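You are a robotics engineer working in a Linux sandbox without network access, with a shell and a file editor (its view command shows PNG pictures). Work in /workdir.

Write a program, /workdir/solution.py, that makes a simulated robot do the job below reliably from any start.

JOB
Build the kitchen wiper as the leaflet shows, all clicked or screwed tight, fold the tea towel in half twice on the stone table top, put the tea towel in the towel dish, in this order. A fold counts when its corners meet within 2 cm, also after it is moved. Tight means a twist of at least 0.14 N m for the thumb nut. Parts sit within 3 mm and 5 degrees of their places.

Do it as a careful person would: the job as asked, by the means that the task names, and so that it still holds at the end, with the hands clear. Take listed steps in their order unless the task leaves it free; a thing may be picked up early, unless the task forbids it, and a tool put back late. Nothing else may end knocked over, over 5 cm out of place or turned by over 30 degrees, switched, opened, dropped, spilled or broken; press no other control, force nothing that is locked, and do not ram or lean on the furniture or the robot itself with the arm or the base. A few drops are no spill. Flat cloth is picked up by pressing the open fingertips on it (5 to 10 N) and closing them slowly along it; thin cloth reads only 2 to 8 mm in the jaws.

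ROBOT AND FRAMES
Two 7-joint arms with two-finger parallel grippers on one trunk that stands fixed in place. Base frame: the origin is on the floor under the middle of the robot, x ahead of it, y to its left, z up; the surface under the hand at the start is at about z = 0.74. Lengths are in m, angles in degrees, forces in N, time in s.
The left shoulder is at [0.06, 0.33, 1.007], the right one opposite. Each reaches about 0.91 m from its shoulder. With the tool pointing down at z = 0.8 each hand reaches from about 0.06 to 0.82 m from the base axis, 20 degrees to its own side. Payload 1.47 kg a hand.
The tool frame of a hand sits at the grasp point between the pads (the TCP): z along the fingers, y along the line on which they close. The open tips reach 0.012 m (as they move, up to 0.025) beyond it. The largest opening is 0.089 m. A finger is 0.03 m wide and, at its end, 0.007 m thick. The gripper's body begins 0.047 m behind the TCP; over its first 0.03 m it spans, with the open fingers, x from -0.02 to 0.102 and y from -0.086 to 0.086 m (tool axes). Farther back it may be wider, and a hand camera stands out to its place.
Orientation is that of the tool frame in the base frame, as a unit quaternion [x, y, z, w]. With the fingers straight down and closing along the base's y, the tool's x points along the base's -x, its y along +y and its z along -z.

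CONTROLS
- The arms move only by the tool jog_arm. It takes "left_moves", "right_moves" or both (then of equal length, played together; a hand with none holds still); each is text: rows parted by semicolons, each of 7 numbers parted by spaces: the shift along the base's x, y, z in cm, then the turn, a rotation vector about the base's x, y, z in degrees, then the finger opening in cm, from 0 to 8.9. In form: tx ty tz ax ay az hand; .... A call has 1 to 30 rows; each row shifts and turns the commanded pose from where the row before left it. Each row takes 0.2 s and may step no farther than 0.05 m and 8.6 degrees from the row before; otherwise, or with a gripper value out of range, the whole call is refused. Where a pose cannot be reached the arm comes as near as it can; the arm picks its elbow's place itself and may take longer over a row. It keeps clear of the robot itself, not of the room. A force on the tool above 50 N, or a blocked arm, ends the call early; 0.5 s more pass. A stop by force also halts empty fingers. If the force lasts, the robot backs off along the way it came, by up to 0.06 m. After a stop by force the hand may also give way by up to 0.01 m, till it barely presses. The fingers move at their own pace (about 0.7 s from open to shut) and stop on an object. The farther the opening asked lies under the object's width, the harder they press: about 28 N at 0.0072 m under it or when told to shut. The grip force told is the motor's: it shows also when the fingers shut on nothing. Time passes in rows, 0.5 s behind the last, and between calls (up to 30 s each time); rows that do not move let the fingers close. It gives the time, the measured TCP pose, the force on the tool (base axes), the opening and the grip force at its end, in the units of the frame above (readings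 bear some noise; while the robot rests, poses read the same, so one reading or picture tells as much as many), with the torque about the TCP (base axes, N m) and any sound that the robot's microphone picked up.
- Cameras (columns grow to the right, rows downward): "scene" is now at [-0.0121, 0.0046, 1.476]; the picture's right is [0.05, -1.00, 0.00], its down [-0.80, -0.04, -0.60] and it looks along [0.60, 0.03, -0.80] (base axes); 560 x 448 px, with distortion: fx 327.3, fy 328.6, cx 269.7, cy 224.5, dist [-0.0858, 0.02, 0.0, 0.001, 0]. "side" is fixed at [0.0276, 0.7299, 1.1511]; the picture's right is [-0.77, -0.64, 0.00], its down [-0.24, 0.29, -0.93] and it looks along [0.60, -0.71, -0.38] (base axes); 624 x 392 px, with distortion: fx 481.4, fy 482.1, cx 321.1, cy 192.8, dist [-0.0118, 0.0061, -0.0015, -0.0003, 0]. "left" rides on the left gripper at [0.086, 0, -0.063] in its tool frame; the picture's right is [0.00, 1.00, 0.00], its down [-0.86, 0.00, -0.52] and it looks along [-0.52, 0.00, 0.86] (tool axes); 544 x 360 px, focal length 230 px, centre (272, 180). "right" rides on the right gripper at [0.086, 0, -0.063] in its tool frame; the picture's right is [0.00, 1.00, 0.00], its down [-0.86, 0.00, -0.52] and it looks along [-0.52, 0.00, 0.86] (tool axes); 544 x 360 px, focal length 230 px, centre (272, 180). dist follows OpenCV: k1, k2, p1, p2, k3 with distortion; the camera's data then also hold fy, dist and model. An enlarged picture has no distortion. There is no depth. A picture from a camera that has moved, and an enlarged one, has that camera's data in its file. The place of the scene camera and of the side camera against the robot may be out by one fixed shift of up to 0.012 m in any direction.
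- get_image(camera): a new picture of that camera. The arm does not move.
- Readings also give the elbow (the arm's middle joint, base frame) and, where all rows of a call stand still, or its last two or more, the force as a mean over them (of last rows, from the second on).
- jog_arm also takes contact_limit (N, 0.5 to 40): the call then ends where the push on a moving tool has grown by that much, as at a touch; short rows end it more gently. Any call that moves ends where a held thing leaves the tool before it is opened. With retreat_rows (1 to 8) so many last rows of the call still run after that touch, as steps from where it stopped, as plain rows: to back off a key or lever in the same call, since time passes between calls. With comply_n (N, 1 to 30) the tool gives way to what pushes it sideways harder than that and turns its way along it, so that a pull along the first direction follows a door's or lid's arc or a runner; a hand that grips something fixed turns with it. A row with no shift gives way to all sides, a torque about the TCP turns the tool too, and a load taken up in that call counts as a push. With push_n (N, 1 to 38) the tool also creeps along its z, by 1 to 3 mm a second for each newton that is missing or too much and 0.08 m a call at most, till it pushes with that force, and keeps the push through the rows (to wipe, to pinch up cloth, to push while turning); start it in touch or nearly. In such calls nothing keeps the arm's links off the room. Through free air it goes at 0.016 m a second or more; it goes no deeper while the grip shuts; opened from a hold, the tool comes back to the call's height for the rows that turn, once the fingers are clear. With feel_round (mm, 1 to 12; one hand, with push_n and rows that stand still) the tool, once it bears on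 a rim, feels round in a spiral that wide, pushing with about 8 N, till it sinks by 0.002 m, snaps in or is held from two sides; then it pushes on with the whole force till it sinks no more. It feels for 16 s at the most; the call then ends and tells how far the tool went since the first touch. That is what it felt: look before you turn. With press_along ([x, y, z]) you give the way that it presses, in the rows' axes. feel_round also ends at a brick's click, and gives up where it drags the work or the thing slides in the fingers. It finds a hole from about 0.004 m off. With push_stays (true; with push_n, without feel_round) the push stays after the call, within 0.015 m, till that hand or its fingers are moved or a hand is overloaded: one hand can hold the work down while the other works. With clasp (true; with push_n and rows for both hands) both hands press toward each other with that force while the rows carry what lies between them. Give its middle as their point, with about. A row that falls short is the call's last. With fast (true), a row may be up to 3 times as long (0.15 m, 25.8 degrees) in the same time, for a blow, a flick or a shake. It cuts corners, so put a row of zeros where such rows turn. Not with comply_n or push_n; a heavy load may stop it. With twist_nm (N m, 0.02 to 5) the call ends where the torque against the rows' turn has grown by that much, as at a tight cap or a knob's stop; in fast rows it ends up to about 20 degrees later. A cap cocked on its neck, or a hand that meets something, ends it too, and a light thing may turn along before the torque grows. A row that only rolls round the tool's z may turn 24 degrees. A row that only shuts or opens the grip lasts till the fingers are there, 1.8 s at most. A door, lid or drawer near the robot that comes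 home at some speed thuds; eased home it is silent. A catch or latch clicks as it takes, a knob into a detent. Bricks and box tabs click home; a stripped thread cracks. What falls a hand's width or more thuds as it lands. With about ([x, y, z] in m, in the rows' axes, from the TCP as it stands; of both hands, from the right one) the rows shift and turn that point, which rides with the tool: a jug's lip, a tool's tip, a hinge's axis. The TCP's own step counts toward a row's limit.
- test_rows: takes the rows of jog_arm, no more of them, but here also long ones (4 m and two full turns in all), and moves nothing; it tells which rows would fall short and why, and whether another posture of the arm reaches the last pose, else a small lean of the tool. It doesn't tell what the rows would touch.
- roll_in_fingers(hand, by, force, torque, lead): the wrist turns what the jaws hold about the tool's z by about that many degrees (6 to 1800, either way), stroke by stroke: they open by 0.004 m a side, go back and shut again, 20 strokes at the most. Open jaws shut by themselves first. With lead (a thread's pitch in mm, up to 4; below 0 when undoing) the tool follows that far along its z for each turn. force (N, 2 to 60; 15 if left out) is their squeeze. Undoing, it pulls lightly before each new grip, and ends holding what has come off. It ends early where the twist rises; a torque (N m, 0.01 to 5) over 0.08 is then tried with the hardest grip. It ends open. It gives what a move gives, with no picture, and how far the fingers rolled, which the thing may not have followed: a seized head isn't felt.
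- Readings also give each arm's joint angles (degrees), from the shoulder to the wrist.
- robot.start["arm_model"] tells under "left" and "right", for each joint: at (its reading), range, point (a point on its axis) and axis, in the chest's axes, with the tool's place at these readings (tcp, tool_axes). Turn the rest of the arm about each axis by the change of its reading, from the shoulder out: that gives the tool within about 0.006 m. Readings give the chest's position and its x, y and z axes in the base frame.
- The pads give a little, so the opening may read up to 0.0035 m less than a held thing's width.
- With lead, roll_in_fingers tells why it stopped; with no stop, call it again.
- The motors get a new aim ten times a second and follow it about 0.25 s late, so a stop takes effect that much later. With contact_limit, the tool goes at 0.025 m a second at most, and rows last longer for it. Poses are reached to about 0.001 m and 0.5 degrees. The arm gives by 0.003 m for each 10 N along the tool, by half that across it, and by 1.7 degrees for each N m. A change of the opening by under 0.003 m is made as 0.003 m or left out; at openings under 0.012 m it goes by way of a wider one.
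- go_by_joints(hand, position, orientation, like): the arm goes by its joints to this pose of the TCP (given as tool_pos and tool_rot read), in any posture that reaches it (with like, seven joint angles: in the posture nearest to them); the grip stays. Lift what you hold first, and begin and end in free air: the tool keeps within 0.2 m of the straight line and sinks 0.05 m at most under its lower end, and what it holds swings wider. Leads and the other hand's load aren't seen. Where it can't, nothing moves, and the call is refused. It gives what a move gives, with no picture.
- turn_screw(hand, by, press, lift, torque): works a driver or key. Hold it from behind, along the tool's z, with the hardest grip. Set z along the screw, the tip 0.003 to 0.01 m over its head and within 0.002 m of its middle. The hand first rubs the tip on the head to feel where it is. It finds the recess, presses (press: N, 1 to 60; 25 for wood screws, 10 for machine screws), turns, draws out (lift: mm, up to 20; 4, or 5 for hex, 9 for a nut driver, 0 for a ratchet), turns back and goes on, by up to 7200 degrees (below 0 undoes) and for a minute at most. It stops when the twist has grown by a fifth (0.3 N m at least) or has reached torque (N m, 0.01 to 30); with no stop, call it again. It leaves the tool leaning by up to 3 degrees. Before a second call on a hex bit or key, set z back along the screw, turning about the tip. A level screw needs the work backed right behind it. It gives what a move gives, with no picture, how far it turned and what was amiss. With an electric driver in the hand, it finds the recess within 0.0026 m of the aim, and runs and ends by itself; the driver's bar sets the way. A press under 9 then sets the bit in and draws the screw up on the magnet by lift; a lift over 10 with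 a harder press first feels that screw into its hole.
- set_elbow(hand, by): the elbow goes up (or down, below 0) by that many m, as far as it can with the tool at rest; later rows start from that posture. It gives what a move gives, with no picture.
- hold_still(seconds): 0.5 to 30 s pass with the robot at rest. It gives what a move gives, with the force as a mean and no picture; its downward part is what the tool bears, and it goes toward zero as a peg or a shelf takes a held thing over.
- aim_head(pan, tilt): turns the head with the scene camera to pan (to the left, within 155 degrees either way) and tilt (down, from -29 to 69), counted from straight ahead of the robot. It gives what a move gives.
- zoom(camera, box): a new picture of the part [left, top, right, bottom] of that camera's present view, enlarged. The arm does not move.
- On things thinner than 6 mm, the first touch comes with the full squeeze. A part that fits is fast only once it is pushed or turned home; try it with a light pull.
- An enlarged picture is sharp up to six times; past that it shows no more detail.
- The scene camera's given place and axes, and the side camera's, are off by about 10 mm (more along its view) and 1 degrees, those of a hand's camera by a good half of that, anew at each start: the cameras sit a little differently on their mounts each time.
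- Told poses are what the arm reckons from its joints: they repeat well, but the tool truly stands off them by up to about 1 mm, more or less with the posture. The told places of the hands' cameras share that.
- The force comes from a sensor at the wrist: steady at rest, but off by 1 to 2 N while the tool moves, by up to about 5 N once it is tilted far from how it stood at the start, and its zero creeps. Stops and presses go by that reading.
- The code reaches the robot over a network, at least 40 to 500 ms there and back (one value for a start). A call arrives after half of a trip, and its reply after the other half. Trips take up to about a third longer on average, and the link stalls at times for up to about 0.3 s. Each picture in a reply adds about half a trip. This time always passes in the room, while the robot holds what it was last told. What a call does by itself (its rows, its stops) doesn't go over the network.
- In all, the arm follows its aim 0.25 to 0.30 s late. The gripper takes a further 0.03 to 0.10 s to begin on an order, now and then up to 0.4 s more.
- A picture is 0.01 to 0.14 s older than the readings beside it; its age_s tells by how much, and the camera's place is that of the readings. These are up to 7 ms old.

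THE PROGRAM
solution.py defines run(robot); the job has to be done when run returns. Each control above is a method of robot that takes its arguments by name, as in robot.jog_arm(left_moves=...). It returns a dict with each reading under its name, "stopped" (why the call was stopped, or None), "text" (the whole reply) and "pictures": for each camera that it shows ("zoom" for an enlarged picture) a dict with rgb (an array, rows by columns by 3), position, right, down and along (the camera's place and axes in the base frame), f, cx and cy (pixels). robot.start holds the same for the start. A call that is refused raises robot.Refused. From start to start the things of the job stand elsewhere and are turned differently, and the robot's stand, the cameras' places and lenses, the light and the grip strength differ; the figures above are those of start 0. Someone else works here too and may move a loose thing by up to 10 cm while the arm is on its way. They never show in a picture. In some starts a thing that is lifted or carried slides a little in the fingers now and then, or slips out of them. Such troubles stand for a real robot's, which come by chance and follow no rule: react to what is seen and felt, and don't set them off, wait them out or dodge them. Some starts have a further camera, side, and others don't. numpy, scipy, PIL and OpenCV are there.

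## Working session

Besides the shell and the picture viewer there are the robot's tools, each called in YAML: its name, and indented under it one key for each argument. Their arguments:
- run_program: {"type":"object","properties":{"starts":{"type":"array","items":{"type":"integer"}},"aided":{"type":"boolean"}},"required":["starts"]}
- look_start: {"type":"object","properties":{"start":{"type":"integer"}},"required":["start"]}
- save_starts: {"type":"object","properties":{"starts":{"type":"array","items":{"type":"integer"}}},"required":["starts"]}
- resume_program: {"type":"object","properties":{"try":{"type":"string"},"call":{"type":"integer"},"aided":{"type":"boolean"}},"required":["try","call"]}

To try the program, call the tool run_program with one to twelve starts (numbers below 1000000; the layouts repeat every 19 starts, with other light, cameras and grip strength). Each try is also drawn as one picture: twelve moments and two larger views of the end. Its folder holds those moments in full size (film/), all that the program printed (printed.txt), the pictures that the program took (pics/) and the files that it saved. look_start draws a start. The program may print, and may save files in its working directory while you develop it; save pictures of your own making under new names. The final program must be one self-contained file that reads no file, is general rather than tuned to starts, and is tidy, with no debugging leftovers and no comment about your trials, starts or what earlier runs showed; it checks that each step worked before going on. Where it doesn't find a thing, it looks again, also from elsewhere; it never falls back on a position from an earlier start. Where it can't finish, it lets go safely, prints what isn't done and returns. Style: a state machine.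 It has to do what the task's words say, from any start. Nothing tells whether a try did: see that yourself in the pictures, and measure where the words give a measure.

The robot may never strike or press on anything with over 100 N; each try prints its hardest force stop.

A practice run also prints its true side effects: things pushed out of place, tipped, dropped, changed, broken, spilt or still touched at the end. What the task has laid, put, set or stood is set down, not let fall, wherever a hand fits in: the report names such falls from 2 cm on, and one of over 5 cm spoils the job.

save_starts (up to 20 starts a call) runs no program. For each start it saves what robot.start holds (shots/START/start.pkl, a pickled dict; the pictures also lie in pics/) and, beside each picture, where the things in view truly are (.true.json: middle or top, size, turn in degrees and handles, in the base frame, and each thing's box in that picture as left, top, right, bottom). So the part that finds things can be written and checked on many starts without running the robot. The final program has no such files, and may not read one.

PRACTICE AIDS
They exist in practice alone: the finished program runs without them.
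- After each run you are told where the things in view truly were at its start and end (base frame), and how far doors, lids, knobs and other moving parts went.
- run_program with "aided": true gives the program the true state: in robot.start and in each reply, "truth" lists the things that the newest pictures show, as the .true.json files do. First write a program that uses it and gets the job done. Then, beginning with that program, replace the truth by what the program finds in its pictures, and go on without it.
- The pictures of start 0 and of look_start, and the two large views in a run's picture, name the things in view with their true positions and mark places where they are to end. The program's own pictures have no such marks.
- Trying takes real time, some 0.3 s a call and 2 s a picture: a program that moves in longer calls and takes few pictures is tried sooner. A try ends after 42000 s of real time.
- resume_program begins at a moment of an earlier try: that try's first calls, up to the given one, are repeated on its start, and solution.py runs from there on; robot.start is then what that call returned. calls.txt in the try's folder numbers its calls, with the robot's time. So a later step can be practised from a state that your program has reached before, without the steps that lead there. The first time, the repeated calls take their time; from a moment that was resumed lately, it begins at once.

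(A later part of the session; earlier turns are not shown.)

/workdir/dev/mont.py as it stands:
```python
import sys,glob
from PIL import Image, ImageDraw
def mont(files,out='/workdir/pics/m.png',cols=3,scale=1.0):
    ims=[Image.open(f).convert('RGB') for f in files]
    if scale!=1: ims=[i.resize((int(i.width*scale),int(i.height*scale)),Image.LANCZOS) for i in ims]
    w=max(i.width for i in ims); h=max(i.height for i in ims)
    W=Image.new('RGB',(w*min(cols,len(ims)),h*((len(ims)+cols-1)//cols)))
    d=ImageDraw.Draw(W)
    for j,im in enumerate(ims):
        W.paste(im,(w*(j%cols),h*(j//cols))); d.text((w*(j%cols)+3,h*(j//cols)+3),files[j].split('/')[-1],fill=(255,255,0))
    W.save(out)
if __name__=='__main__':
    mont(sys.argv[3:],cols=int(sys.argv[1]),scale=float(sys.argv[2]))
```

```bash
cd /workdir/dev; cat p4_bench.py p5_hands.py
```

```text
# ---------------------------------------------------------------- the table and its other things

TABLE_LOW, TABLE_HIGH = np.array([0.18, -0.80]), np.array([1.0, 0.72])
PARTS_LOW = np.array([0.18, -0.42])
LEAFLET_WIDTH, LEAFLET_HEIGHT = 0.42, 0.30


class Eye:
    """A hand camera, with what is known of its mount and of its colours."""

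    def __init__(self, arm):
        self.arm, self.error, self.white = arm, NO_ERROR, None
        picture = arm.body.robot.start["pictures"][arm.side]
        self.size = np.array(np.shape(picture["rgb"])[1::-1], float)
        self.focal = float(picture["f"])

    def take(self, box):
        reply = self.arm.body.call("zoom", camera=self.arm.side, box=[round(side) for side in box])
        return View(reply["pictures"]["zoom"], self.error, self.arm.width, self.white)

    def look(self, points, margin=0.01):
        """An enlarged picture of the points and of a margin round them."""
        camera = self.arm.pose @ NOMINAL_MOUNT @ self.error
        offsets = block((-1, 1), (-1, 1), (0,)) / MM * margin
        local = camera.local((np.asarray(points)[:, None] + offsets).reshape(-1, 3))
        pixels = np.clip(self.size / 2 + self.focal * local[:, :2] / np.maximum(local[:, 2:], 0.01), 0, self.size)
        half = self.size / 2 * max(0.17, *np.ptp(pixels, axis=0) / self.size)
        middle = np.clip((pixels.min(axis=0) + pixels.max(axis=0)) / 2, half, self.size - half)
        return self.take([*(middle - half), *(middle + half)])

    def look_round(self):
        """Three enlarged pictures that cover what the open fingers leave free."""
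        boxes = ((0, 0, 0.55, 0.7), (0.45, 0, 1, 0.7), (0.22, 0.33, 0.78, 1))
        return [self.take(np.tile(self.size, 2) * box) for box in boxes]

    def corrected(self, views):
        return [View(view.picture, self.error, view.opening, self.white) for view in views]


def raised_points(views):
    """Points in space, from the features that two views from different places share."""
    sift, points = cv2.SIFT_create(contrastThreshold=0.02), []
    features = [sift.detectAndCompute(np.clip(view.colour[..., 1] * 140, 0, 255).astype(np.uint8), None)
                for view in views]
    for (a, (keys_a, codes_a)), (b, (keys_b, codes_b)) in itertools.combinations(zip(views, features), 2):
        base = b.camera.pos - a.camera.pos
        if np.linalg.norm(base) < 0.05 or min(len(keys_a), len(keys_b)) < 2:
            continue
        for best, second in cv2.BFMatcher().knnMatch(codes_a, codes_b, 2):
            if best.distance < 0.8 * second.distance:
                ray_a, ray_b = a.rays(keys_a[best.queryIdx].pt), b.rays(keys_b[best.trainIdx].pt)
                depths = np.linalg.lstsq(np.c_[ray_a, -ray_b], base, rcond=None)[0]
                if depths.min() > 0.1 and np.linalg.norm(depths[0] * ray_a - depths[1] * ray_b - base) < 3 * MM:
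                    points.append(a.camera.pos + depths[0] * ray_a)
    return np.reshape(points, (-1, 3))


@dataclass
class Leaflet:
    """The leaning sheet. Its frame lies on its lower edge, with x pointing away from the robot."""

    foot: Frame
    slope: float

    @classmethod
    def find(cls, views):
        points = raised_points(views) - TABLE_Z * UP
        points = points[(points[:, 2] > 0.03) & (points[:, 2] < 0.4) & (abs(points[:, 0] - 0.8) < 0.4)]
        if len(points) < 30:
            raise Setback("the leaflet was not found")
        terms = np.c_[np.ones(len(points)), points[:, 1:]]
        plane = [np.median(points[:, 0]), 0, 0]
        for scale in (0.02, 0.004):
            plane = optimize.least_squares(lambda plane: terms @ plane - points[:, 0], plane,
                                           loss="cauchy", f_scale=scale).x
        y = np.median(points[abs(terms @ plane - points[:, 0]) < 4 * MM, 1])
        foot = Frame.level([plane[0] + plane[1] * y, y, TABLE_Z], -math.degrees(math.atan(plane[1])))
        return cls(foot, plane[2]).centred(views)

    def centred(self, views):
        """The same plane, with its middle between the edges where the sheet is brighter than the table."""
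        step = 2 * MM
        across, up = np.meshgrid(np.arange(-0.36, 0.36, step), np.arange(0.006, 0.07, step))
        points = self.foot.world(np.stack([self.slope * up, across, up], axis=-1))
        rises = 0.0
        for view in views:
            pixels = view.project(points).astype(np.float32)
            light = cv2.remap(view.colour.min(axis=2), pixels[..., 0], pixels[..., 1], cv2.INTER_LINEAR)
            light[~view.shows(pixels.reshape(-1, 2)).reshape(up.shape)] = np.nan
            light = np.clip(light, 0.9, 1.3)
            rises = rises + np.nansum(light[:, 4:] - light[:, :-4], axis=0)
        width = round(LEAFLET_WIDTH / step)
        middle = across[0, 2 + np.argmax(rises[:-width] - rises[width:])] + LEAFLET_WIDTH / 2
        return Leaflet(Frame(self.foot.world([0, middle, 0]), self.foot.axes), self.slope)

    def sheet(self, columns=2, rows=2):
        across, up = np.meshgrid(np.linspace(-0.52, 0.52, columns) * LEAFLET_WIDTH, np.linspace(0, LEAFLET_HEIGHT, rows))
        return self.foot.world(np.c_[self.slope * up.ravel(), across.ravel(), up.ravel()])

    def kept_away(self, pose, gap=0.16):
        """The pose, drawn back so far that the hand and its load can turn freely."""
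        ahead, across, _ = self.foot.local(pose.pos)
        if abs(across) > LEAFLET_WIDTH / 2 + gap or ahead < -gap:
            return pose
        return pose.shifted(-(ahead + gap) * self.foot.axes[:, 0])


def table_edge(views, low, high, axis, inwards):
    """Where between two corners all views show the floor giving way to the top, going along an axis."""
    step, rises, counts = 2 * MM, 0.0, 0.0
    for view in views:
        plan = Plan(view, low, high, TABLE_Z, step)
        light, seen = (np.moveaxis(layer, axis, 0) for layer in (plan.raw.sum(axis=2), plan.seen.astype(np.uint8)))
        light = np.log(ndimage.uniform_filter1d(light, 25, axis=1) + 0.3)
        seen = ndimage.minimum_filter(seen, (7, 25))[2:-2]
        rises = rises + (np.clip(inwards * (light[4:] - light[:-4]), -0.12, 0.12) * seen).sum(axis=1)
        counts = counts + seen.sum(axis=1)
    return low[axis] + step * (2 + int(np.argmax(rises / (counts + 200))))


def towel_mask(plan):
    """The green of the towel, together with the pale stripes in it."""
    green = cv2.morphologyEx(plan.mask("green").astype(np.uint8), cv2.MORPH_OPEN, disc(2 * MM / plan.step))
    green = np.any([np.zeros_like(green), *blobs(green, 0.00012 / plan.step ** 2)], axis=0)
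    dull = plan.mask("dull") & (ndimage.distance_transform_edt(~green) < 0.025 / plan.step)
    cloth = cv2.morphologyEx((dull | green).astype(np.uint8), cv2.MORPH_CLOSE, disc(0.009 / plan.step))
    return np.any([np.zeros_like(dull), *blobs(ndimage.binary_fill_holes(cloth), 0.001 / plan.step ** 2)], axis=0)


def carved(views, mask_of, levels, blinds, step=4 * MM):
    """The points at these heights that lie within a thing's outline in nearly all views."""
    points = []
    for level in levels:
        plans = [Plan(view, TABLE_LOW, TABLE_HIGH, TABLE_Z + level, step, blinds) for view in views]
        inside = np.sum([mask_of(plan) & plan.seen for plan in plans], axis=0)
        seen = np.sum([plan.seen for plan in plans], axis=0)
        solid = cv2.morphologyEx(((inside >= 2) & (inside >= 0.8 * seen)).astype(np.uint8), cv2.MORPH_OPEN, disc(1))
        patches = blobs(solid, 0.001 / step ** 2)
        if patches:
            points.append(plans[0].points(max(patches, key=np.sum)))
    return np.vstack([np.zeros((0, 3)), *points])


def dish_mask(plan):
    dark = cv2.morphologyEx((plan.mask("black") & ~towel_mask(plan)).astype(np.uint8), cv2.MORPH_OPEN, disc(2))
    return ndimage.binary_fill_holes(cv2.morphologyEx(dark, cv2.MORPH_CLOSE, disc(0.02 / plan.step)))


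def find_dish(views, blinds):
    points = carved(views, dish_mask, (0.02,), blinds)[:, :2]
    if len(points) > 1000:
        guess = Frame.level(at_height(points.mean(axis=0), TABLE_Z), bearing(np.linalg.eigh(np.cov(points.T))[1][:, 1]))
        frame, merit = fit_shape(DISH.shape, guess, views, reach=0.02, blinds=blinds)
        log("dish", frame.pos, frame.yaw, merit)
        if merit > 0.5:
            return Part(DISH, frame)
    raise Lost("the towel dish was not found")


def merged(sightings, least_merit=0.8):
    """The parts that several views agree on, each where its closest views put it."""
    groups = []
    for part, pixel in sorted(sightings, key=lambda sighting: sighting[1] / sighting[0].merit ** 4):
        for group in groups:
            if group[0].kind is part.kind and distance(group[0].middle, part.middle) < 0.012:
                group.append(part)
                break
        else:
            groups.append([part])
    groups.sort(key=lambda group: (group[0].kind.is_round, -sum(part.merit - least_merit + 0.15 for part in group)))
    parts = []
    for group in groups:
        part = group[0]
        wanted = sum(other.kind is part.kind for other in parts) < part.kind.count
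        if wanted and max(other.merit for other in group) > least_merit and not any(other.covers(part.middle) for other in parts):
            parts.append(part)
    return parts


def gaps_to_boxes(points, boxes):
    """How far each point is from the nearest of the boxes, which are given by their corners."""
    return np.min([np.linalg.norm(np.maximum(np.maximum(box.min(axis=0) - points, points - box.max(axis=0)), 0), axis=1)
                   for box in boxes], axis=0)


class Bench:
    """What is known of the things on the table."""

    def __init__(self):
        self.parts = []
        self.work = None
        self.leaflet = self.dish = None
        self.front = self.left_end = None
        self.towel = np.zeros((0, 3))

    @property
    def things(self):
        return self.parts + ([self.work] if self.work else [])

    @property
    def blinds(self):
        return [self.leaflet.sheet()]

    def obstacles(self, *ignored, sheet=True, towel=True):
        """Points on the tops of everything that stands on the table."""
        return np.vstack([self.towel] * towel + [self.leaflet.sheet(60, 45)] * sheet
                         + [part.tops for part in [*self.things, self.dish] if part and part not in ignored])


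# ---------------------------------------------------------------- picking up and putting down

TRAVEL_Z = 0.83
HOVER = 0.045
SQUEEZE, JAW_PLAY = 0.008, 0.013
PARKING = {"left": tool_frame([0.36, 0.42, 1.05], 100), "right": tool_frame([0.36, -0.45, 1.05], 100)}
NEAREST, SPARE_REACH = 0.21, 0.008


def hand_blocks(opening):
    """Boxes that hold the whole hand with its camera, in the tool frame."""
    half, tip = opening / 2 / MM, tip_length(opening) / MM
    blocks = [block((-20, 102), (-45, 45), (-77, -47)), block((-42, 110), (-55, 55), (-250, -77))]
    for side, (thickness, top, bottom) in itertools.product(
            (-1, 1), ((7.5, tip - 22, tip), (15, tip - 45, tip - 22), (32, -77, tip - 45))):
        blocks.append(block((-15, 15), (side * half, side * (half + thickness)), (top, bottom)))
    return blocks


def hand_gaps(tool, opening, points):
    """How far the points that are near the hand lie from it."""
    near = points[np.hypot(*(points - tool.pos)[:, :2].T) < 0.25]
    return np.append(gaps_to_boxes(tool.local(near), hand_blocks(opening)), 0.1)


def can_take(arm, tool, spare=SPARE_REACH):
    return arm.spare_reach(tool) > spare and distance(tool.pos, arm.shoulder) > NEAREST


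def grips(arm, kind):
    return -min(4, kind.grip_width / 2) < arm.width / MM - kind.grip_width < 2


@dataclass
class Grasp:
    """A way to grip a part: the hand, its pose, and the part's frame as seen from the tool."""

    part: Part
    arm: Arm
    tool: Frame
    held: Frame
    opening: float
    cost: float
    fits: bool = False

    def tool_for(self, frame):
        return frame @ self.held.inverse()

    @property
    def frame(self):
        """Where the held part is now."""
        return self.arm.pose @ self.held


def grasp_pose(part, yaw, lean, along):
    """The tool's pose with its lowest edge just over the table and the part between the pads."""
    kind = part.kind
    point = part.middle + along * MM * heading(yaw)
    tool = tool_frame(np.zeros(3), yaw, lean_towards(yaw + 180, lean))
    corner = tool.world([-0.015, 0, tip_length(kind.grip_width * MM)])
    place = at_height(point, part.frame.pos[2] + kind.grip_floor * MM) + 0.015 * (1 - lean / 45) * heading(yaw)
    return tool.shifted(place - corner)


class Hands:
    """Moves the hands over the table, and parts with them."""

    def __init__(self, body, bench):
        self.body, self.bench = body, bench
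        self.eyes = {arm: Eye(arm) for arm in body.arms}
        self.load = None

    def waypoints(self, arm, goal, height):
        start = Frame(at_height(arm.aim.pos, max(height, arm.aim.pos[2])), arm.aim.axes)
        end = Frame(at_height(goal.pos, max(height, goal.pos[2])), goal.axes)
        leaflet = self.bench.leaflet
        poses = [arm.aim, start, *(map(leaflet.kept_away, (start, end)) if leaflet else ()), end, goal]
        return [pose for before, pose in zip(poses, poses[1:-1])
                if np.linalg.norm(pose.pos - before.pos) > 2 * MM] + [goal]

    def park(self, arm):
        parking = PARKING[arm.side]
        if np.linalg.norm(arm.aim.pos - parking.pos) > 0.02:
            if arm.move(*self.waypoints(arm, parking, 0.9))["stopped"] or arm.pose.pos[2] < 0.88:
                raise Setback(f"the {arm.side} hand did not get away from the table")
            if arm.is_contorted or not arm.has_arrived():
                arm.take_posture(parking)

    def tour(self, arm, lookouts):
        """Pictures of the table from each of these poses."""
        if arm.is_contorted:
            self.park(self.body.other(arm))
            self.park(arm)
        views = []
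        for lookout in lookouts:
            self.go(arm, lookout, WIDE_OPEN)
            views += self.eyes[arm].look_round()
        return views

    def go(self, arm, goal, opening=None, alone=True):
        """Travel with an empty hand, above everything on the table."""
        if alone:
            self.park(self.body.other(arm))
        first, *others = self.waypoints(arm, goal, TRAVEL_Z)
        if others and arm.aim.pos[2] < TRAVEL_Z - 0.025:
            arm.reach(first)
            arm.reach(*others, opening=opening)
        else:
            arm.reach(first, *others, opening=opening)

    def grasps(self, part, arm, awkward=False):
        """The grasps that the arm can reach without touching anything else, best first.

        An awkward grasp may lean, take the part off its middle or brush the towel.
        """
        kind, obstacles, found = part.kind, self.bench.obstacles(part, towel=not awkward), []
        obstacles = obstacles[np.hypot(*(obstacles - part.middle)[:, :2].T) < (0.25 if awkward else 0.15)]
        yaws = range(0, 360, 10) if kind.is_round else [part.frame.yaw + kind.grip_yaw + turn for turn in (0, 180)]
        ways = [(lean, along) for lean in range(0, 61, 5) for along in kind.grip_offsets
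                if lean == 0 or along == 0 or kind.grip_offsets is ALONG_BAR] if awkward else [(0, 0)]
        for yaw, (lean, along) in itertools.product(yaws, ways):
            tool = grasp_pose(part, yaw, lean, along)
            if not (can_take(arm, tool) and can_take(arm, tool.raised(HOVER), 0.0)):
                continue
            for play in (JAW_PLAY, JAW_PLAY / 2):
                opening = kind.grip_width * MM + play
                gap = hand_gaps(tool, opening, obstacles).min()
                if gap > 2 * MM:
                    frame = Frame.level(part.frame.pos, yaw) if kind.is_round else part.frame
                    brushed = np.sum(hand_gaps(tool, opening, self.bench.towel) < 2 * MM)
                    cost = (max(0, 8 - gap / MM) + (JAW_PLAY - play) / MM + lean / 3 + abs(along) / 10
                            + brushed / 3 + abs(arm.roll(tool) - 180) / 90)
                    found.append(Grasp(part, arm, tool, tool.inverse() @ frame, opening, cost))
        return sorted(found, key=lambda grasp: grasp.cost)

    def look_at(self, arm, part, shape, blinds=()):
        """Measure a part anew from where the hand is, searching round it if it has been moved."""
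        blinds = [*blinds, *self.bench.blinds]
        for _ in range(2):
            view = self.eyes[arm].look(part.frame.world(shape.points), 0.012)
            frame = follow_shape(shape, part.frame, view, ON_TABLE, blinds)
            part.frame = frame or self.search(arm, part, blinds)
            if frame:
                break

    def search(self, arm, part, blinds):
        """The frame of the part of that kind nearest to where it was, other than those known elsewhere."""
        span = 0.14 if part.kind.is_round else 0.3
        found = [new for view in self.eyes[arm].look_round()
                 for new in find_parts(view, [part.kind], part.middle - span, part.middle + span, blinds)
                 if new.merit > (0.6 if part is self.bench.work else 0.8)
                 and not any(other.covers(new.middle) for other in self.bench.things if other is not part)]
        if not found:
            raise Lost(f"the {part.kind.name} is no longer where it was")
        new = min(found, key=lambda new: distance(new.middle, part.middle))
        if part.kind.reversible and abs(wrap(new.frame.yaw - part.frame.yaw)) > 90:
            return new.frame @ Frame.level([0, 0, 0], 180)
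        return new.frame

    def pick(self, part, choose):
        """Look at the part from just above, grip it and check the grip; `choose` gives the grasp."""
        grasp = choose(part)
        for _ in range(4):
            self.go(grasp.arm, grasp.tool.raised(HOVER), grasp.opening)
            self.look_at(grasp.arm, part, part.kind.shape)
            before, grasp = grasp, choose(part)
            if grasp.arm is before.arm and np.linalg.norm(grasp.tool.pos - before.tool.pos) < 0.008 \
                    and np.linalg.norm(rotation_vector(grasp.tool.axes @ before.tool.axes.T)) < 25:
                break
        else:
            raise Lost(f"the {part.kind.name} does not stay where it is")
        arm = grasp.arm
        arm.reach(grasp.tool.raised(HOVER - 0.008), opening=grasp.opening)
        if arm.lower(grasp.tool, 5) > 2 * MM:
            raise Lost(f"the fingers met something on their way to the {part.kind.name}")
        arm.stay(opening=max(0.0, part.kind.grip_width * MM - SQUEEZE))
        if not grips(arm, part.kind):
            raise Lost(f"the fingers missed the {part.kind.name}")
        part.frame = grasp.tool @ grasp.held
        x, _, z = arm.pose.local(part.frame.pos)
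        grasp.held = Frame(np.array([x, grasp.held.pos[1], z]), grasp.held.axes)
        self.load = grasp
        self.move_load(arm.poses_between(arm.aim, arm.aim.raised(0.008), 0.005))
        if not part.kind.is_round:
            self.measure_hold()

    def move_load(self, poses):
        grasp = self.load
        stopped = self.body.play({grasp.arm: poses})["stopped"]
        if not grips(grasp.arm, grasp.part.kind):
            grasp.part.frame = Frame.level(at_height(grasp.frame.pos, TABLE_Z), grasp.frame.yaw)
            raise Lost(f"the {grasp.part.kind.name} slipped out of the fingers")
        if stopped or not grasp.arm.has_arrived():
            raise Setback(f"the {grasp.part.kind.name} did not get where it was carried")

    def measure_hold(self):
        """Measure how the held part sits between the fingers; it may have slid.

        A round part looks the same whether it has slid down or sideways, so it is gripped anew then.
        """
        grasp = self.load
        kind = grasp.part.kind
        view = self.eyes[grasp.arm].look(grasp.frame.world(kind.close_shape.points), 0.008)
        freedom = (2, 2, 0, 0, 0, 0) if kind.is_round else (2, 2, 0.7, 1, 1, 1)
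        frame = follow_shape(kind.close_shape, grasp.frame, view, freedom, least_merit=0.45)
        if frame is None or (kind.is_round and distance(frame.pos, grasp.frame.pos) > 2 * MM):
            raise Setback(f"the {kind.name} does not sit well in the fingers")
        grasp.held = grasp.arm.pose.inverse() @ frame

    def carry(self, frame):
        """Carry the held part to this frame, only just above whatever lies under its way."""
        grasp = self.load
        arm, kind, goal = grasp.arm, grasp.part.kind, grasp.tool_for(frame)
        obstacles = self.bench.obstacles(grasp.part, sheet=False)
        tree = spatial.cKDTree(obstacles[:, :2])
        fingertips = block((-15, 15), (-kind.grip_width / 2 - 8, kind.grip_width / 2 + 8), (24,))
        load = np.vstack([grasp.held.world(kind.tops[::7]), fingertips])
        floor = arm.aim.pos[2] - ((arm.aim @ grasp.held).pos[2] - TABLE_Z)
        poses = [arm.aim] + arm.path(self.waypoints(arm, goal, 0.0), 0.02)
        tops = [obstacles[list(set().union(*tree.query_ball_point(pose.world(load)[:, :2], 0.014))), 2]
                .max(initial=TABLE_Z) for pose in poses]
        heights = np.array(tops) + floor - TABLE_Z + 0.008
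        heights[0] = max(heights[0], arm.aim.pos[2])
        heights = ndimage.maximum_filter1d(heights, 3)
        poses = [Frame(at_height(pose.pos, z), pose.axes) for pose, z in zip(poses, heights)]
        poses = [arm.aim, poses[0], *poses, poses[-1], goal]
        self.move_load([row for a, b in zip(poses, poses[1:]) for row in arm.poses_between(a, b, 0.03)])

    def let_go(self):
        grasp, self.load = self.load, None
        grasp.arm.stay(opening=max(grasp.part.kind.grip_width * MM + JAW_PLAY / 2, 0.013))

    def put_down(self, frame):
        """Set the held part down on the table."""
        grasp = self.load
        self.carry(frame.raised(0.01))
        grasp.arm.lower(grasp.tool_for(frame).raised(-0.5 * MM), 4)
        grasp.part.frame = frame
        self.let_go()
        grasp.arm.reach(grasp.arm.aim.raised(HOVER))

    def get_clear(self, arm):
        """Set down whatever is caught in the fingers, and rise from the table."""
        if arm.holds_something:
            arm.lower(Frame(at_height(arm.aim.pos, TABLE_Z + tip_length(arm.width)), arm.aim.axes), 4)
            arm.stay(opening=max(arm.width + JAW_PLAY / 2, 0.013))
        if arm.pose.pos[2] < TRAVEL_Z:
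            arm.back_off(TRAVEL_Z - arm.pose.pos[2])
```

```bash
cd /workdir/dev; cat p8_survey.py p9_job.py; cat xl.py xj.py xo.py xdev.py mk.sh res.sh
```

```text
# ---------------------------------------------------------------- looking over the table

FORWARD = lean_towards(0, 20)
LEFT_LOOKOUTS = [tool_frame([0.36, 0.08, 1.08], 0), tool_frame([0.60, 0.10, 1.08], 130, FORWARD),
                 tool_frame([0.64, 0.33, 1.08], 215, FORWARD), tool_frame([0.36, 0.42, 1.08], -20)]
RIGHT_LOOKOUTS = [tool_frame([0.38, -0.42, 1.08], 20), tool_frame([0.62, -0.25, 1.08], 180, FORWARD / 2),
                  tool_frame([0.52, -0.06, 1.0], 110)]


class Surveyor:
    """Finds out where everything lies, and how the hand cameras sit."""

    def __init__(self, hands):
        self.hands, self.bench = hands, hands.bench
        self.left, self.right = hands.body.arms

    def sightings(self, views, kinds, blinds, freedom=ON_TABLE):
        low = (self.bench.front or PARTS_LOW[0], PARTS_LOW[1])
        return [(part, view.pixel_size(part.middle)) for view in views
                for part in find_parts(view, kinds, low, TABLE_HIGH, blinds, freedom)]

    def first_look(self):
        """Work out the left camera's mount, the leaflet's place and the table's edge."""
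        bench, eye = self.bench, self.hands.eyes[self.left]
        self.right.take_posture(PARKING["right"])
        self.left.take_posture(LEFT_LOOKOUTS[0])
        views = self.hands.tour(self.left, LEFT_LOOKOUTS)
        rough = merged(self.sightings(views, (HANDLE, BAR, HEAD), (), (30, 30, 15, 0, 0, 20)))
        rough = [Part(part.kind, Frame.level(at_height(part.frame.pos, TABLE_Z), part.frame.yaw)) for part in rough]
        eye.error = mount_error(rough, views)
        views = eye.corrected(views)
        bench.leaflet = Leaflet.find(views)
        bench.front = table_edge(views, (TABLE_LOW[0], -0.6), (0.56, 0.5), 0, 1) + 0.01
        self.find_parts(views, 0)
        used = bench.obstacles()[:, 1].max()
        bench.left_end = max(used, table_edge(views, (bench.front, used + 0.01), (bench.front + 0.32, 0.9), 1, -1) - 0.05)
        log("survey", eye.error.pos * 1000, rotation_vector(eye.error.axes))
        long_parts = [part for part in bench.things if not part.kind.is_round]
        near = min((part for part in long_parts if part.kind is not STRIP), key=lambda part: abs(distance(part.middle, self.left.shoulder) - 0.45))
        close = []
        for roll in (300, 220, 140, 60):
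            pose = tool_frame(at_height(near.middle, 0.85), self.left.azimuth(near.middle) + roll)
            self.hands.go(self.left, bench.leaflet.kept_away(pose))
            close.append(eye.look(near.frame.world(near.kind.shape.points), 0.01))
        eye.error = mount_error(long_parts, views + close * 2)
        log("close", eye.error.pos * 1000, rotation_vector(eye.error.axes))
        views = eye.corrected(views)
        for part in long_parts:
            part.frame = fit_shape(part.kind.shape, part.frame, views, blinds=bench.blinds)[0]
        eye = self.hands.eyes[self.right]
        right_views = self.hands.tour(self.right, RIGHT_LOOKOUTS)
        eye.error = mount_error(long_parts, right_views, measured=True)
        log("right", eye.error.pos * 1000, rotation_vector(eye.error.axes))
        right_views = eye.corrected(right_views)
        bench.towel = carved(right_views, towel_mask, (0.005, 0.02, 0.035, 0.05), bench.blinds)
        bench.dish = find_dish(right_views, bench.blinds)

    def look_again(self, step):
        """Find the work and the parts that are left anew; the right hand looks too if one is missing."""
        views = self.hands.tour(self.left, LEFT_LOOKOUTS)
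        self.find_parts(views, step)
        if len(self.bench.parts) < len(SEATS) - step:
            self.find_parts(views + self.hands.tour(self.right, RIGHT_LOOKOUTS), step)

    def find_parts(self, views, step):
        bench = self.bench
        for kind in WORK_KINDS[step:step + 2]:
            works = merged(self.sightings(views, [kind], bench.blinds), 0.8 if kind is HEAD else 0.6)
            if works:
                break
        else:
            raise Lost(f"the {WORK_KINDS[step].name} was not found")
        bench.work = Part(WORK_KINDS[step], works[0].frame)
        needed = [seat.kind for seat in SEATS[step:]]
        parts = merged(self.sightings(views, set(needed), bench.blinds + works[0].solids * (kind is not HEAD)))
        bench.parts = [part for kind in KINDS
                       for part in [part for part in parts if part.kind is kind][:needed.count(kind)]]


# ---------------------------------------------------------------- the state machine

State = enum.Enum("State", "SURVEY PLAN SHIFT_PART LAY_PART_DOWN MOVE_WORK TAKE_PART FIT_PART PRESS_PART SCREW_PART CHECK_PART "
                           "RECOVER FIND_ON_WORK SET_WIPER_ASIDE FIND_DISH LOOK_AT_TOWEL SPREAD_TOWEL SMOOTH_TOWEL "
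                           "FOLD_LENGTHWISE FOLD_CROSSWISE STOW_TOWEL DONE GIVE_UP")
MAX_SETBACKS = 6


class Job:
    """Each state is the method of its name; it returns the next state or raises a Setback."""

    def __init__(self, robot):
        self.body, self.bench = Body(robot), Bench()
        self.hands = Hands(self.body, self.bench)
        self.surveyor, self.builder = Surveyor(self.hands), Builder(self.hands)
        self.folder = Folder(self.hands)
        self.state = State.SURVEY
        self.surveyed = False
        self.part = None
        self.setbacks = 0

    def run(self):
        while self.state not in (State.DONE, State.GIVE_UP):
            try:
                self.state = getattr(self, self.state.name.lower())()
            except Setback as setback:
                print(f"Setback in {self.state.name}: {setback}.")
                self.setbacks += 1
                self.state = State.RECOVER if self.setbacks <= MAX_SETBACKS else State.GIVE_UP
        print(self.state.name)

    def survey(self):
        self.surveyor.first_look()
        self.surveyed = True
        return State.PLAN

    def plan(self):
        """Choose what to do next for the current step of the leaflet."""
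        builder, bench = self.builder, self.bench
        if builder.step == len(SEATS):
            return State.SET_WIPER_ASIDE
        if builder.site is None:
            builder.choose_site()
        on_site = builder.work_is_on_site()
        wanted = builder.next_part()
        blocking = [part for part in builder.in_the_way(builder.site)
                    if not (part is wanted and (on_site or part.kind is HANDLE))]
        if blocking:
            self.part = blocking[0]
            return State.SHIFT_PART
        if not on_site:
            return State.MOVE_WORK
        self.part = wanted
        return State.TAKE_PART

    def shift_part(self):
        self.hands.pick(self.part, self.builder.fetching_grasp)
        return State.LAY_PART_DOWN

    def lay_part_down(self):
        self.hands.put_down(self.builder.free_spot(self.hands.load))
        return State.PLAN

    def move_work(self):
        self.builder.move_work()
        return State.PLAN

    def take_part(self):
        self.hands.pick(self.part, self.builder.best_grasp)
        return State.FIT_PART if self.hands.load.fits else State.LAY_PART_DOWN

    def fit_part(self):
        builder, arm = self.builder, self.builder.arm
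        for _ in range(3):
            if builder.insert(builder.bring()):
                break
            arm.back_off(0.02)
        else:
            raise Setback(f"the {self.part.kind.name} does not go on")
        self.bench.parts.remove(self.part)
        if self.part.kind is NUT:
            return State.SCREW_PART
        self.hands.let_go()
        arm.back_off(0.03)
        return State.PRESS_PART if self.part.kind in SNAP_KINDS and not builder.snapped else State.CHECK_PART

    def press_part(self):
        if not self.builder.press_home():
            raise Setback(f"the {self.builder.seat.kind.name} did not snap in")
        return State.CHECK_PART

    def screw_part(self):
        builder = self.builder
        builder.screw_down()
        builder.arm.back_off(0.025)
        excess = builder.feel_top()
        builder.arm.back_off(0.03)
        if abs(excess) > 2 * MM:
            raise Setback("the thumb nut is stuck above its place")
        return State.CHECK_PART

    def check_part(self):
        builder, bench = self.builder, self.bench
        height = builder.height_on_seat()
        if height is None or abs(height) > 3 * MM:
            raise Lost(f"the {builder.seat.kind.name} is not in its place")
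        builder.step += 1
        bench.work.kind = WORK_KINDS[builder.step]
        moved = builder.site is None or distance(bench.work.frame.pos, builder.site.pos) > 0.02
        builder.site = None if moved or builder.step == HANDLE_STEP else bench.work.frame
        self.setbacks = 0
        return State.PLAN

    def set_wiper_aside(self):
        self.builder.set_aside()
        return State.FIND_DISH

    def find_dish(self):
        self.folder.find_dish()
        return State.LOOK_AT_TOWEL

    def look_at_towel(self):
        """Choose what to do next from how the towel lies."""
        folder = self.folder
        folder.look()
        if folder.folds:
            folder.size()
            return State.FOLD_CROSSWISE if folder.folds == 1 else State.STOW_TOWEL
        if len(folder.cloth.edges) == 4 and folder.cloth.lies_open > 0.8:
            return State.SMOOTH_TOWEL
        return State.SPREAD_TOWEL

    def spread_towel(self):
        folder = self.folder
        folder.smoothings = 0
        edges = sorted(folder.cloth.edges, key=lambda edge: -min(corner.merit for corner in edge.ends))
        if not any(map(folder.spread, edges)) and not any(map(folder.draw_nearer, edges)):
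            folder.shake_out()
        return State.LOOK_AT_TOWEL

    def smooth_towel(self):
        folder = self.folder
        if not any(folder.smooth(*line) for line in folder.slack_lines()):
            return State.FOLD_LENGTHWISE
        folder.smoothings += 1
        return State.LOOK_AT_TOWEL

    def fold_lengthwise(self):
        return State.LOOK_AT_TOWEL if self.folder.fold_lengthwise() else State.SPREAD_TOWEL

    def fold_crosswise(self):
        return State.LOOK_AT_TOWEL if self.folder.fold_crosswise() else State.GIVE_UP

    def stow_towel(self):
        return State.DONE

    def recover(self):
        """Empty the hands safely and look at everything again."""
        self.empty_hands()
        if not self.surveyed:
            return State.SURVEY
        self.surveyor.look_again(self.builder.step)
        self.builder.site = None
        return State.FIND_ON_WORK if self.builder.part_is_unaccounted_for() else State.PLAN

    def empty_hands(self):
        hands = self.hands
        try:
            if hands.load and grips(hands.load.arm, hands.load.part.kind):
                hands.put_down(hands.load.part.frame)
        finally:
            hands.load = None
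            for arm in self.body.arms:
                hands.get_clear(arm)

    def find_on_work(self):
        """A part that is no longer on the table may already sit on the work."""
        builder, kind = self.builder, self.builder.seat.kind
        builder.go_to_seat()
        if builder.height_on_seat() is None:
            raise Lost(f"a {kind.name} is missing")
        self.body.sounds.clear()
        return State.SCREW_PART if kind is NUT else State.PRESS_PART if kind in SNAP_KINDS else State.CHECK_PART


def run(robot):
    Job(robot).run()
def gaps(b,tag):
    b.call('get_image',camera='scene'); c,t=corners(b); tip=tip_of(b.right.pose)
    D=max(np.linalg.norm(p-q) for p in c for q in c)
    log('LAY',tag,'max %.0f'%(D*1000),'ahead',((c-tip)@heading(COURSE[0])*1000).round(),'side',((c-tip)@heading(COURSE[0]+90)*1000).round(),'z',((c[:,2]-0.74)*1000).round(),b.right.width)
COURSE=[0]
def watch(b,tag,pts):
    SHOT[0]+=1; v=HANDS[0].eyes[b.left].look(np.array(pts),0.01); im=np.clip(v.colour*190,0,255).astype(np.uint8)
    b.call('get_image',camera='scene'); c,t=corners(b)
    for i,q in enumerate(v.project(c)): cv2.circle(im,tuple(q.round().astype(int).tolist()),2,[(255,0,0),(0,255,255),(0,0,255),(255,0,255)][i],-1)
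    cv2.imwrite('s%02d_%s.png'%(SHOT[0],tag),cv2.resize(im,(544,360),interpolation=cv2.INTER_AREA)[::-1,::-1,::-1])
HANDS=[0]
VAR=[('h10',10,0),('h25',25,0),('h10t30',10,30),('h60',60,0),('h10',10,0)]
def exp(self,lay):
    hold=lay.hold; b=self.body; l=lay.lift; l[1][2]=l[2][2]=0.96; self.follow(hold,l,0.025); HANDS[0]=self.hands; line=lay.line+88; xf=self.bench.front-0.01
    st=lambda x,y,d,t=0,c=0:np.array([x,y,0.74+d*MM,line+c,0,t*np.sign(wrap(line))])
    now=l[2]
    for name,h,t in VAR:
        COURSE[0]=0; up=now.copy(); up[2]=0.96; up[5]=0
        self.follow(hold,[up,st(xf-0.03,-0.1,220),st(xf-0.03,-0.1,h,t)],0.025); b.right.stay(5); gaps(b,name+' hang')
        if name=='h25': shot(b,'hang')
        now=st(xf+0.2,-0.1,h,t); self.follow(hold,[now],0.012); gaps(b,name+' in')
        if h>10: now=st(xf+0.2+0.6*(h-7)*MM,-0.1,7,t); self.follow(hold,[now],0.012); gaps(b,name+' down')
    shot(b,'laid')
    d=self.bench.dish.frame; ax=wrap(d.yaw,180); log('LAY dish',d.pos,ax,xf)
    D=Frame.level(d.pos,ax+180); P=lambda a,s,z,c:st(*D.world([a,s,0])[:2],z,0,c)
    for p in [st(0.53,-0.1,15,0,0),st(0.60,-0.14,15,0,-45),st(0.62,-0.21,15,0,-90),P(-0.12,-0.17,30,-110),P(-0.08,-0.10,48,-125),P(-0.03,-0.04,48,-140),P(0.03,0,30,-165),P(0.085,0.01,11,ax-180)]:
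        COURSE[0]=p[3]-line; self.follow(hold,[p],0.012); gaps(b,'way %d'%COURSE[0])
        if COURSE[0] in(-90,-140): shot(b,'way')
    shot(b,'in'); self.release([b.right]); gaps(b,'free'); self.hands.park(b.right)
    self.hands.go(b.right,tool_frame(at_height(d.pos,0.95),0),WIDE_OPEN); views(b,'dish')
    raise Setback('end')
ClothHands.hang_and_lay=exp
import traceback
SHOT=[0]
def corners(b):
    t=truth(b,'tea towel')
    return (np.array(t[0]['own_corners']),t[0]) if t else (None,None)
def shot(b,tag):
    if not SHOTS: return
    SHOT[0]+=1; cam='side' if 'side' in b.robot.start['pictures'] and SHOTS=='side' else 'scene'
    v=View(b.call('get_image',camera=cam)['pictures'][cam]); c,t=corners(b)
    if c is not None: log('CORNERS',tag,((c-[0,0,0.74])*1000).round().astype(int).tolist(),'tip',(tip_of(b.right.pose)*1000-[0,0,740]).round(),b.right.width)
    p=np.mean([a.pose.pos for a in b.arms if a.holds_something] or [b.right.pose.pos],axis=0)
    if c is not None: p=(p+c.mean(axis=0))/2
    u=v.project(p); w=min(0.25*v.focal/v.camera.local(p)[2],v.size[1]/1.6-1); h=w*.8
    u=np.clip(u,[w,h],v.size-[w,h]); pic=b.call('zoom',camera=cam,box=[round(u[0]-w),round(u[1]-h),round(u[0]+w),round(u[1]+h)])['pictures']['zoom']
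    cv2.imwrite('s%02d_%s.png'%(SHOT[0],tag),cv2.resize(np.asarray(pic['rgb'])[...,2::-1],(480,384),interpolation=cv2.INTER_AREA))
def seen(b,cl):
    SHOT[0]+=1; pl=cl.plan; im=np.clip(pl.raw*200,0,255).astype(np.uint8); im[~pl.seen]=0
    for q in pl.pixels(cl.outline[::2]).round().astype(int): im[q[1],q[0]]=(255,255,0)
    P=lambda p:tuple(pl.pixels(p).round().astype(int).tolist())
    for k in cl.corners:
        cv2.line(im,P(k.pos),P(k.pos+0.02*k.short),(255,0,0),1); cv2.line(im,P(k.pos),P(k.pos+0.02*k.long),(0,0,255),1)
    c,t=corners(b); txt='%.2f '%cl.lies_open
    if t:
        for i,q in enumerate(c): cv2.circle(im,P(q),2,[(255,0,0),(0,255,255),(0,0,255),(255,0,255)][i],-1)
        D=lambda i,j:round(1000*np.linalg.norm(c[i]-c[j])); d=[D(0,1),D(2,3),D(1,2),D(0,3),D(0,2),D(1,3)]
        log('RESULT seen',cl.middle[:2].round(3),'open %.2f/%.2f'%(cl.lies_open,t['lies_open']),'merits',[round(float(k.merit),2) for k in cl.corners],'edges',len(cl.edges),'true',d,'top',round(t['top_z']*1000-740)); txt+=str(d)
    m=np.array(P(cl.middle)); h=220; im=np.pad(im,((h,h),(h,h),(0,0)))[m[1]+20:m[1]+2*h-20,m[0]:m[0]+2*h]
    im=np.ascontiguousarray(im[::-1,::-1]); cv2.putText(im,txt,(4,394),0,0.5,(255,0,0),1); cv2.imwrite('s%02d_seen.png'%SHOT[0],im[...,::-1])
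def _wrap(name):
    f=getattr(Job,name)
    def g(self):
        if name in CKS and hasattr(self.body,'count'):
            keep=self.folder.fingers.cloth; self.folder.fingers.cloth=None; save(self,self.body,name); self.folder.fingers.cloth=keep
        log('STATE',name,self.builder.step,self.part.kind.name if self.part and name in('shift_part','take_part') else '')
        if name==STOP[0]:
            STOP[1]-=1
            if STOP[1]<0: return State.DONE
        try: r=f(self)
        except Setback as e:
            log('SETBACK',e)
            if STOP[2]: shot(self.body,'setback'); print(e); return State.DONE
            raise
        if name in('survey','recover'): report(self.body,self.bench)
        return r
    setattr(Job,name,g)
CKS=('plan','recover','look_at_towel','set_wiper_aside','find_dish')
for _s in State:
    if hasattr(Job,_s.name.lower()): _wrap(_s.name.lower())
def run(robot):
    job=load(CK,robot) if CK else Job(robot)
    if CK:
        job.state=State[job.state.name]
        if not hasattr(job.bench,'left_end') or job.bench.left_end is None: job.bench.left_end=0.62
        if not isinstance(job.bench.dish,Part): job.bench.dish=Part(DISH,Frame.level(at_height(job.bench.dish.mean(axis=0),TABLE_Z)))
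        if not hasattr(job,'folder'): job.folder=Folder(job.hands)
        for a,b in ((job,Job.__new__(Job)),(job.folder,Folder(job.hands))):
            for k,v in b.__dict__.items(): a.__dict__.setdefault(k,v)
        if FIRST: job.state=State[FIRST]
    job.run()
def views(b,tag):
    """pictures of the held towel from the other hand"""
    L=b.left; tip=tip_of(b.right.pose); y=yaw_and_lean(b.right.pose)[0]
    SHOT[0]+=1; pic=b.call('get_image',camera='right')['pictures']['right']
    cv2.imwrite('s%02d_%s.png'%(SHOT[0],tag),cv2.resize(np.asarray(pic['rgb'])[...,2::-1],(544,360),interpolation=cv2.INTER_AREA))
SHOTS='scene'; STOP=['stow_towel',0,True]; FIRST=None


# ---- dev wrapper
import pickle, sys, io, base64, types, re, time
np.set_printoptions(precision=4,suppress=True,linewidth=200)
def truth(b,name): return [t for t in b.readings.get('truth',[]) if t['name']==name]
def extra(r):
    t=' | '.join(l for l in r['text'].split('\n') if not any(l.startswith(k) for k in('left_','right_','chest','head pan','time_s','truth')) and 'joints allow' not in l)
    return t.replace('the force on the tool changed by as much as was asked; the commanded pose now lies on the row\'s line, as far along as the tool got','TOUCH')
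COUNT=[0]
LOG=open('log.txt','w')
def log(*a):
    print(*a,file=LOG); LOG.flush()
_call=Body.call
def _logged(self,control,**k):
    r=_call(self,control,**k)
    self.count=COUNT[0]=getattr(self,'count',0)+1
    if control in('zoom','get_image'):
        log(self.count,control,k.get('camera'),k.get('box')); return r
    sides=[s for s in('left','right') if s+'_moves' in k or k.get('hand')==s]
    o={a:b for a,b in k.items() if not a.endswith('_moves') and a not in('hand','like','orientation','position')}
    for s in sides:
        a=getattr(self,s); y,l=yaw_and_lean(a.pose)
        log(self.count,'t%.1f'%r['time_s'],control[:4],s[0],k.get(s+'_moves','').count(';')+1,o or '',a.pose.pos,'y%.1f l%.1f'%(y,np.linalg.norm(l)),'F',a.force.round(1),'Tz',a.reading('torque')[2],'g',a.width,a.reading('finger_force'),extra(r))
    return r
Body.call=_logged
_fit=fit_shape
def draw(view,items,name):
    im=np.clip(view.colour*140,0,255).astype(np.uint8); im=cv2.resize(im,None,fx=1.5,fy=1.5,interpolation=cv2.INTER_CUBIC)
    for shape,frame,*bl in items:
        for p in view.outline(shape,frame,*bl)[3]:
            cv2.circle(im,tuple(np.round(((p+0.5)*1.5-0.5)*8).astype(int).tolist()),6,(0,255,0),-1,cv2.LINE_AA,3)
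    cv2.imwrite(name,im[...,::-1])
def _kinds(): return {'dish':DISH,**{'k%d'%i:k for i,k in enumerate(KINDS)},**{'w%d'%i:k for i,k in enumerate(WORK_KINDS) if i},**{'s%d'%i:k for i,k in enumerate(SEATS)}}
def _module():
    m=types.ModuleType(__name__); m.__dict__.update(globals()); sys.modules[__name__]=m
def save(obj,body,tag=''):
    _module(); ids={id(v):k for k,v in _kinds().items()}; ids[id(body.robot)]='robot'
    class P(pickle.Pickler):
        def persistent_id(s,o): return ids.get(id(o))
    body.readings.pop('pictures',None)
    with open('ck%04d.pkl'%body.count,'wb') as f: P(f).dump(obj)
    log('CHECKPOINT',body.count,tag)
def load(path,robot):
    _module(); table={**_kinds(),'robot':robot}
    class U(pickle.Unpickler):
        def persistent_load(s,k): return table[k]
    return U(io.BytesIO(base64.b64decode(path))).load()
def report(b,bench):
    for p in bench.things:
        t=[t for t in truth(b,p.kind.name) if distance(t['centre'],p.middle)<0.04]
        log('  ',p.kind.name,p.frame.pos,round(p.frame.yaw,1),round(p.merit,2),[(x['centre'],x['yaw'],x['tilt']) for x in t])
#!/bin/bash
# mk.sh files... ; CK=path embeds a checkpoint
cd /workdir/dev; cat p[0-9]*.py "$@" > ../solution.py
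if [ $# -gt 0 ]; then if [ -n "$CK" ]; then echo "CK='$(base64 -w0 /workdir/runs/$CK)'" >> ../solution.py; else echo "CK=None" >> ../solution.py; fi; fi
python3 -m py_compile ../solution.py
#!/bin/bash
# res.sh run : short log + montage
cd /workdir/runs/$1; awk '/STATE (find_dish|look_at_towel)/{f=1} f' log.txt | grep -v -e '^[0-9]* zoom' -e get_image -e CHECKPOINT | grep -e '^[A-Z ]' -e '^dish' -e reach -e "left the" -e short | cut -c1-${2:-200}; grep CHECKPOINT log.txt | awk '/towel|dish/{printf "%s ",$2}'; echo; tail -3 printed.txt | cut -c1-200; cd /workdir/dev; python3 mont.py ${3:-4} ${4:-0.9} ../runs/$1/s[0-9]*.png
```

```bash
cd /workdir/runs; ls | tail -8; grep -e LAY -e CORNERS -e RESULT 059_start6/log.txt | cut -c1-220; ls 059_start6; cd ../dev; python3 mont.py 4 0.9 ../runs/059_start6/s[0-9]*.png
```

```text
052_start6
053_start6
054_start6
055_start6
056_start6
057_start6
058_start6
059_start6
RESULT seen [0.427 0.   ] open 0.50/0.53 merits [0.97, 0.95, 0.94, 0.92] edges 2 true [2, 3, 353, 355, 353, 355] top 9
CORNERS ridge [[462, 170, 4], [461, 171, 3], [451, -173, 2], [449, -175, 4]] tip [386.   1.  37.] 0.05
CORNERS gripped [[465, 164, 4], [464, 165, 3], [466, -162, 2], [465, -164, 4]] tip [427.   1.   5.] 0.0041
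LAY h10 hang max 19 ahead [-6. -1.  9. 12.] side [54. 48. 48. 48.] z [-154. -158. -156. -153.] 0.0041
LAY h10 in max 17 ahead [-163. -163. -157. -157.] side [49. 48. 39. 34.] z [6. 5. 2. 1.] 0.0041
LAY h25 hang max 15 ahead [-4. -3.  8.  9.] side [56. 46. 48. 49.] z [-139. -146. -143. -143.] 0.0035
CORNERS hang [[201, -45, -139], [202, -55, -146], [213, -53, -143], [214, -52, -142]] tip [ 202. -101.   24.] 0.0035
LAY h25 in max 14 ahead [-155. -156. -150. -148.] side [55. 54. 49. 45.] z [7. 5. 2. 1.] 0.0035
LAY h25 down max 14 ahead [-164. -164. -158. -157.] side [53. 52. 46. 42.] z [7. 5. 2. 1.] 0.0041
LAY h10t30 hang max 19 ahead [-10.  -8.   3.   4.] side [56. 46. 50. 46.] z [-147. -157. -155. -156.] 0.0035
LAY h10t30 in max 9 ahead [-162. -163. -160. -161.] side [56. 54. 51. 49.] z [7. 6. 2. 1.] 0.0035
LAY h60 hang max 17 ahead [-4. -2.  9. 11.] side [58. 47. 48. 50.] z [-103. -112. -109. -107.] 0.0035
LAY h60 in max 11 ahead [-137. -137. -133. -128.] side [57. 55. 52. 54.] z [6. 5. 2. 1.] 0.0035
LAY h60 down max 10 ahead [-162. -162. -158. -154.] side [52. 51. 48. 50.] z [6. 5. 2. 1.] 0.0043
LAY h10 hang max 14 ahead [-5. -4.  6.  7.] side [56. 44. 50. 49.] z [-154. -161. -159. -158.] 0.0035
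LAY h10 in max 10 ahead [-162. -161. -158. -159.] side [55. 53. 50. 48.] z [7. 5. 2. 1.] 0.0041
CORNERS laid [[272, -46, 7], [273, -48, 5], [276, -51, 2], [275, -53, 1]] tip [ 434. -101.   11.] 0.0041
LAY dish [ 0.4848 -0.4454  0.74  ] 5.982054761757354 0.23399999999999999
LAY way 0 max 10 ahead [-160. -160. -156. -157.] side [51. 49. 46. 44.] z [7. 5. 2. 1.] 0.0035
LAY way -45 max 10 ahead [-161. -159. -156. -157.] side [45. 44. 40. 38.] z [6. 5. 2. 1.] 0.0035
LAY way -90 max 9 ahead [-160. -159. -156. -156.] side [44. 43. 40. 38.] z [6. 5. 2. 1.] 0.0035
CORNERS way [[664, -51, 6], [663, -52, 5], [660, -55, 2], [658, -55, 1]] tip [ 620. -211.   14.] 0.0035
LAY way -110 max 10 ahead [-151. -150. -147. -147.] side [49. 47. 44. 41.] z [6. 5. 2. 1.] 0.0035
LAY way -125 max 9 ahead [-148. -146. -143. -142.] side [38. 38. 35. 32.] z [6. 5. 2. 1.] 0.0035
LAY way -140 max 12 ahead [-147. -144. -138. -138.] side [49. 50. 46. 43.] z [5. 4. 2. 1.] 0.0035
CORNERS way [[655, -345, 5], [653, -347, 4], [646, -348, 2], [644, -346, 1]] tip [ 511. -402.   47.] 0.0035
LAY way -165 max 20 ahead [-145. -145. -144. -144.] side [27. 23. 18. 14.] z [32. 29. 19. 16.] 0.0035
LAY way -174 max 13 ahead [-165. -164. -158. -157.] side [45. 43. 39. 36.] z [11. 10.  6.  5.] 0.0041
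CORNERS in [[572, -491, 11], [571, -489, 10], [564, -486, 6], [563, -483, 5]] tip [ 403. -464.   14.] 0.0041
LAY free max 13 ahead [-166. -166. -160. -159.] side [46. 44. 39. 36.] z [11. 10.  6.  5.] 0.0157
CORNERS setback [[571, -492, 11], [571, -490, 10], [564, -486, 6], [563, -483, 5]] tip [ 484. -446.  184.] 0.0883
calls.txt
ck0742.pkl
film
film.png
log.txt
pics
printed.txt
s01_seen.png
s02_ridge.png
s03_gripped.png
s04_hang.png
s05_laid.png
s06_way.png
s07_way.png
s08_in.png
s09_dish.png
s10_setback.png
solution.py
```

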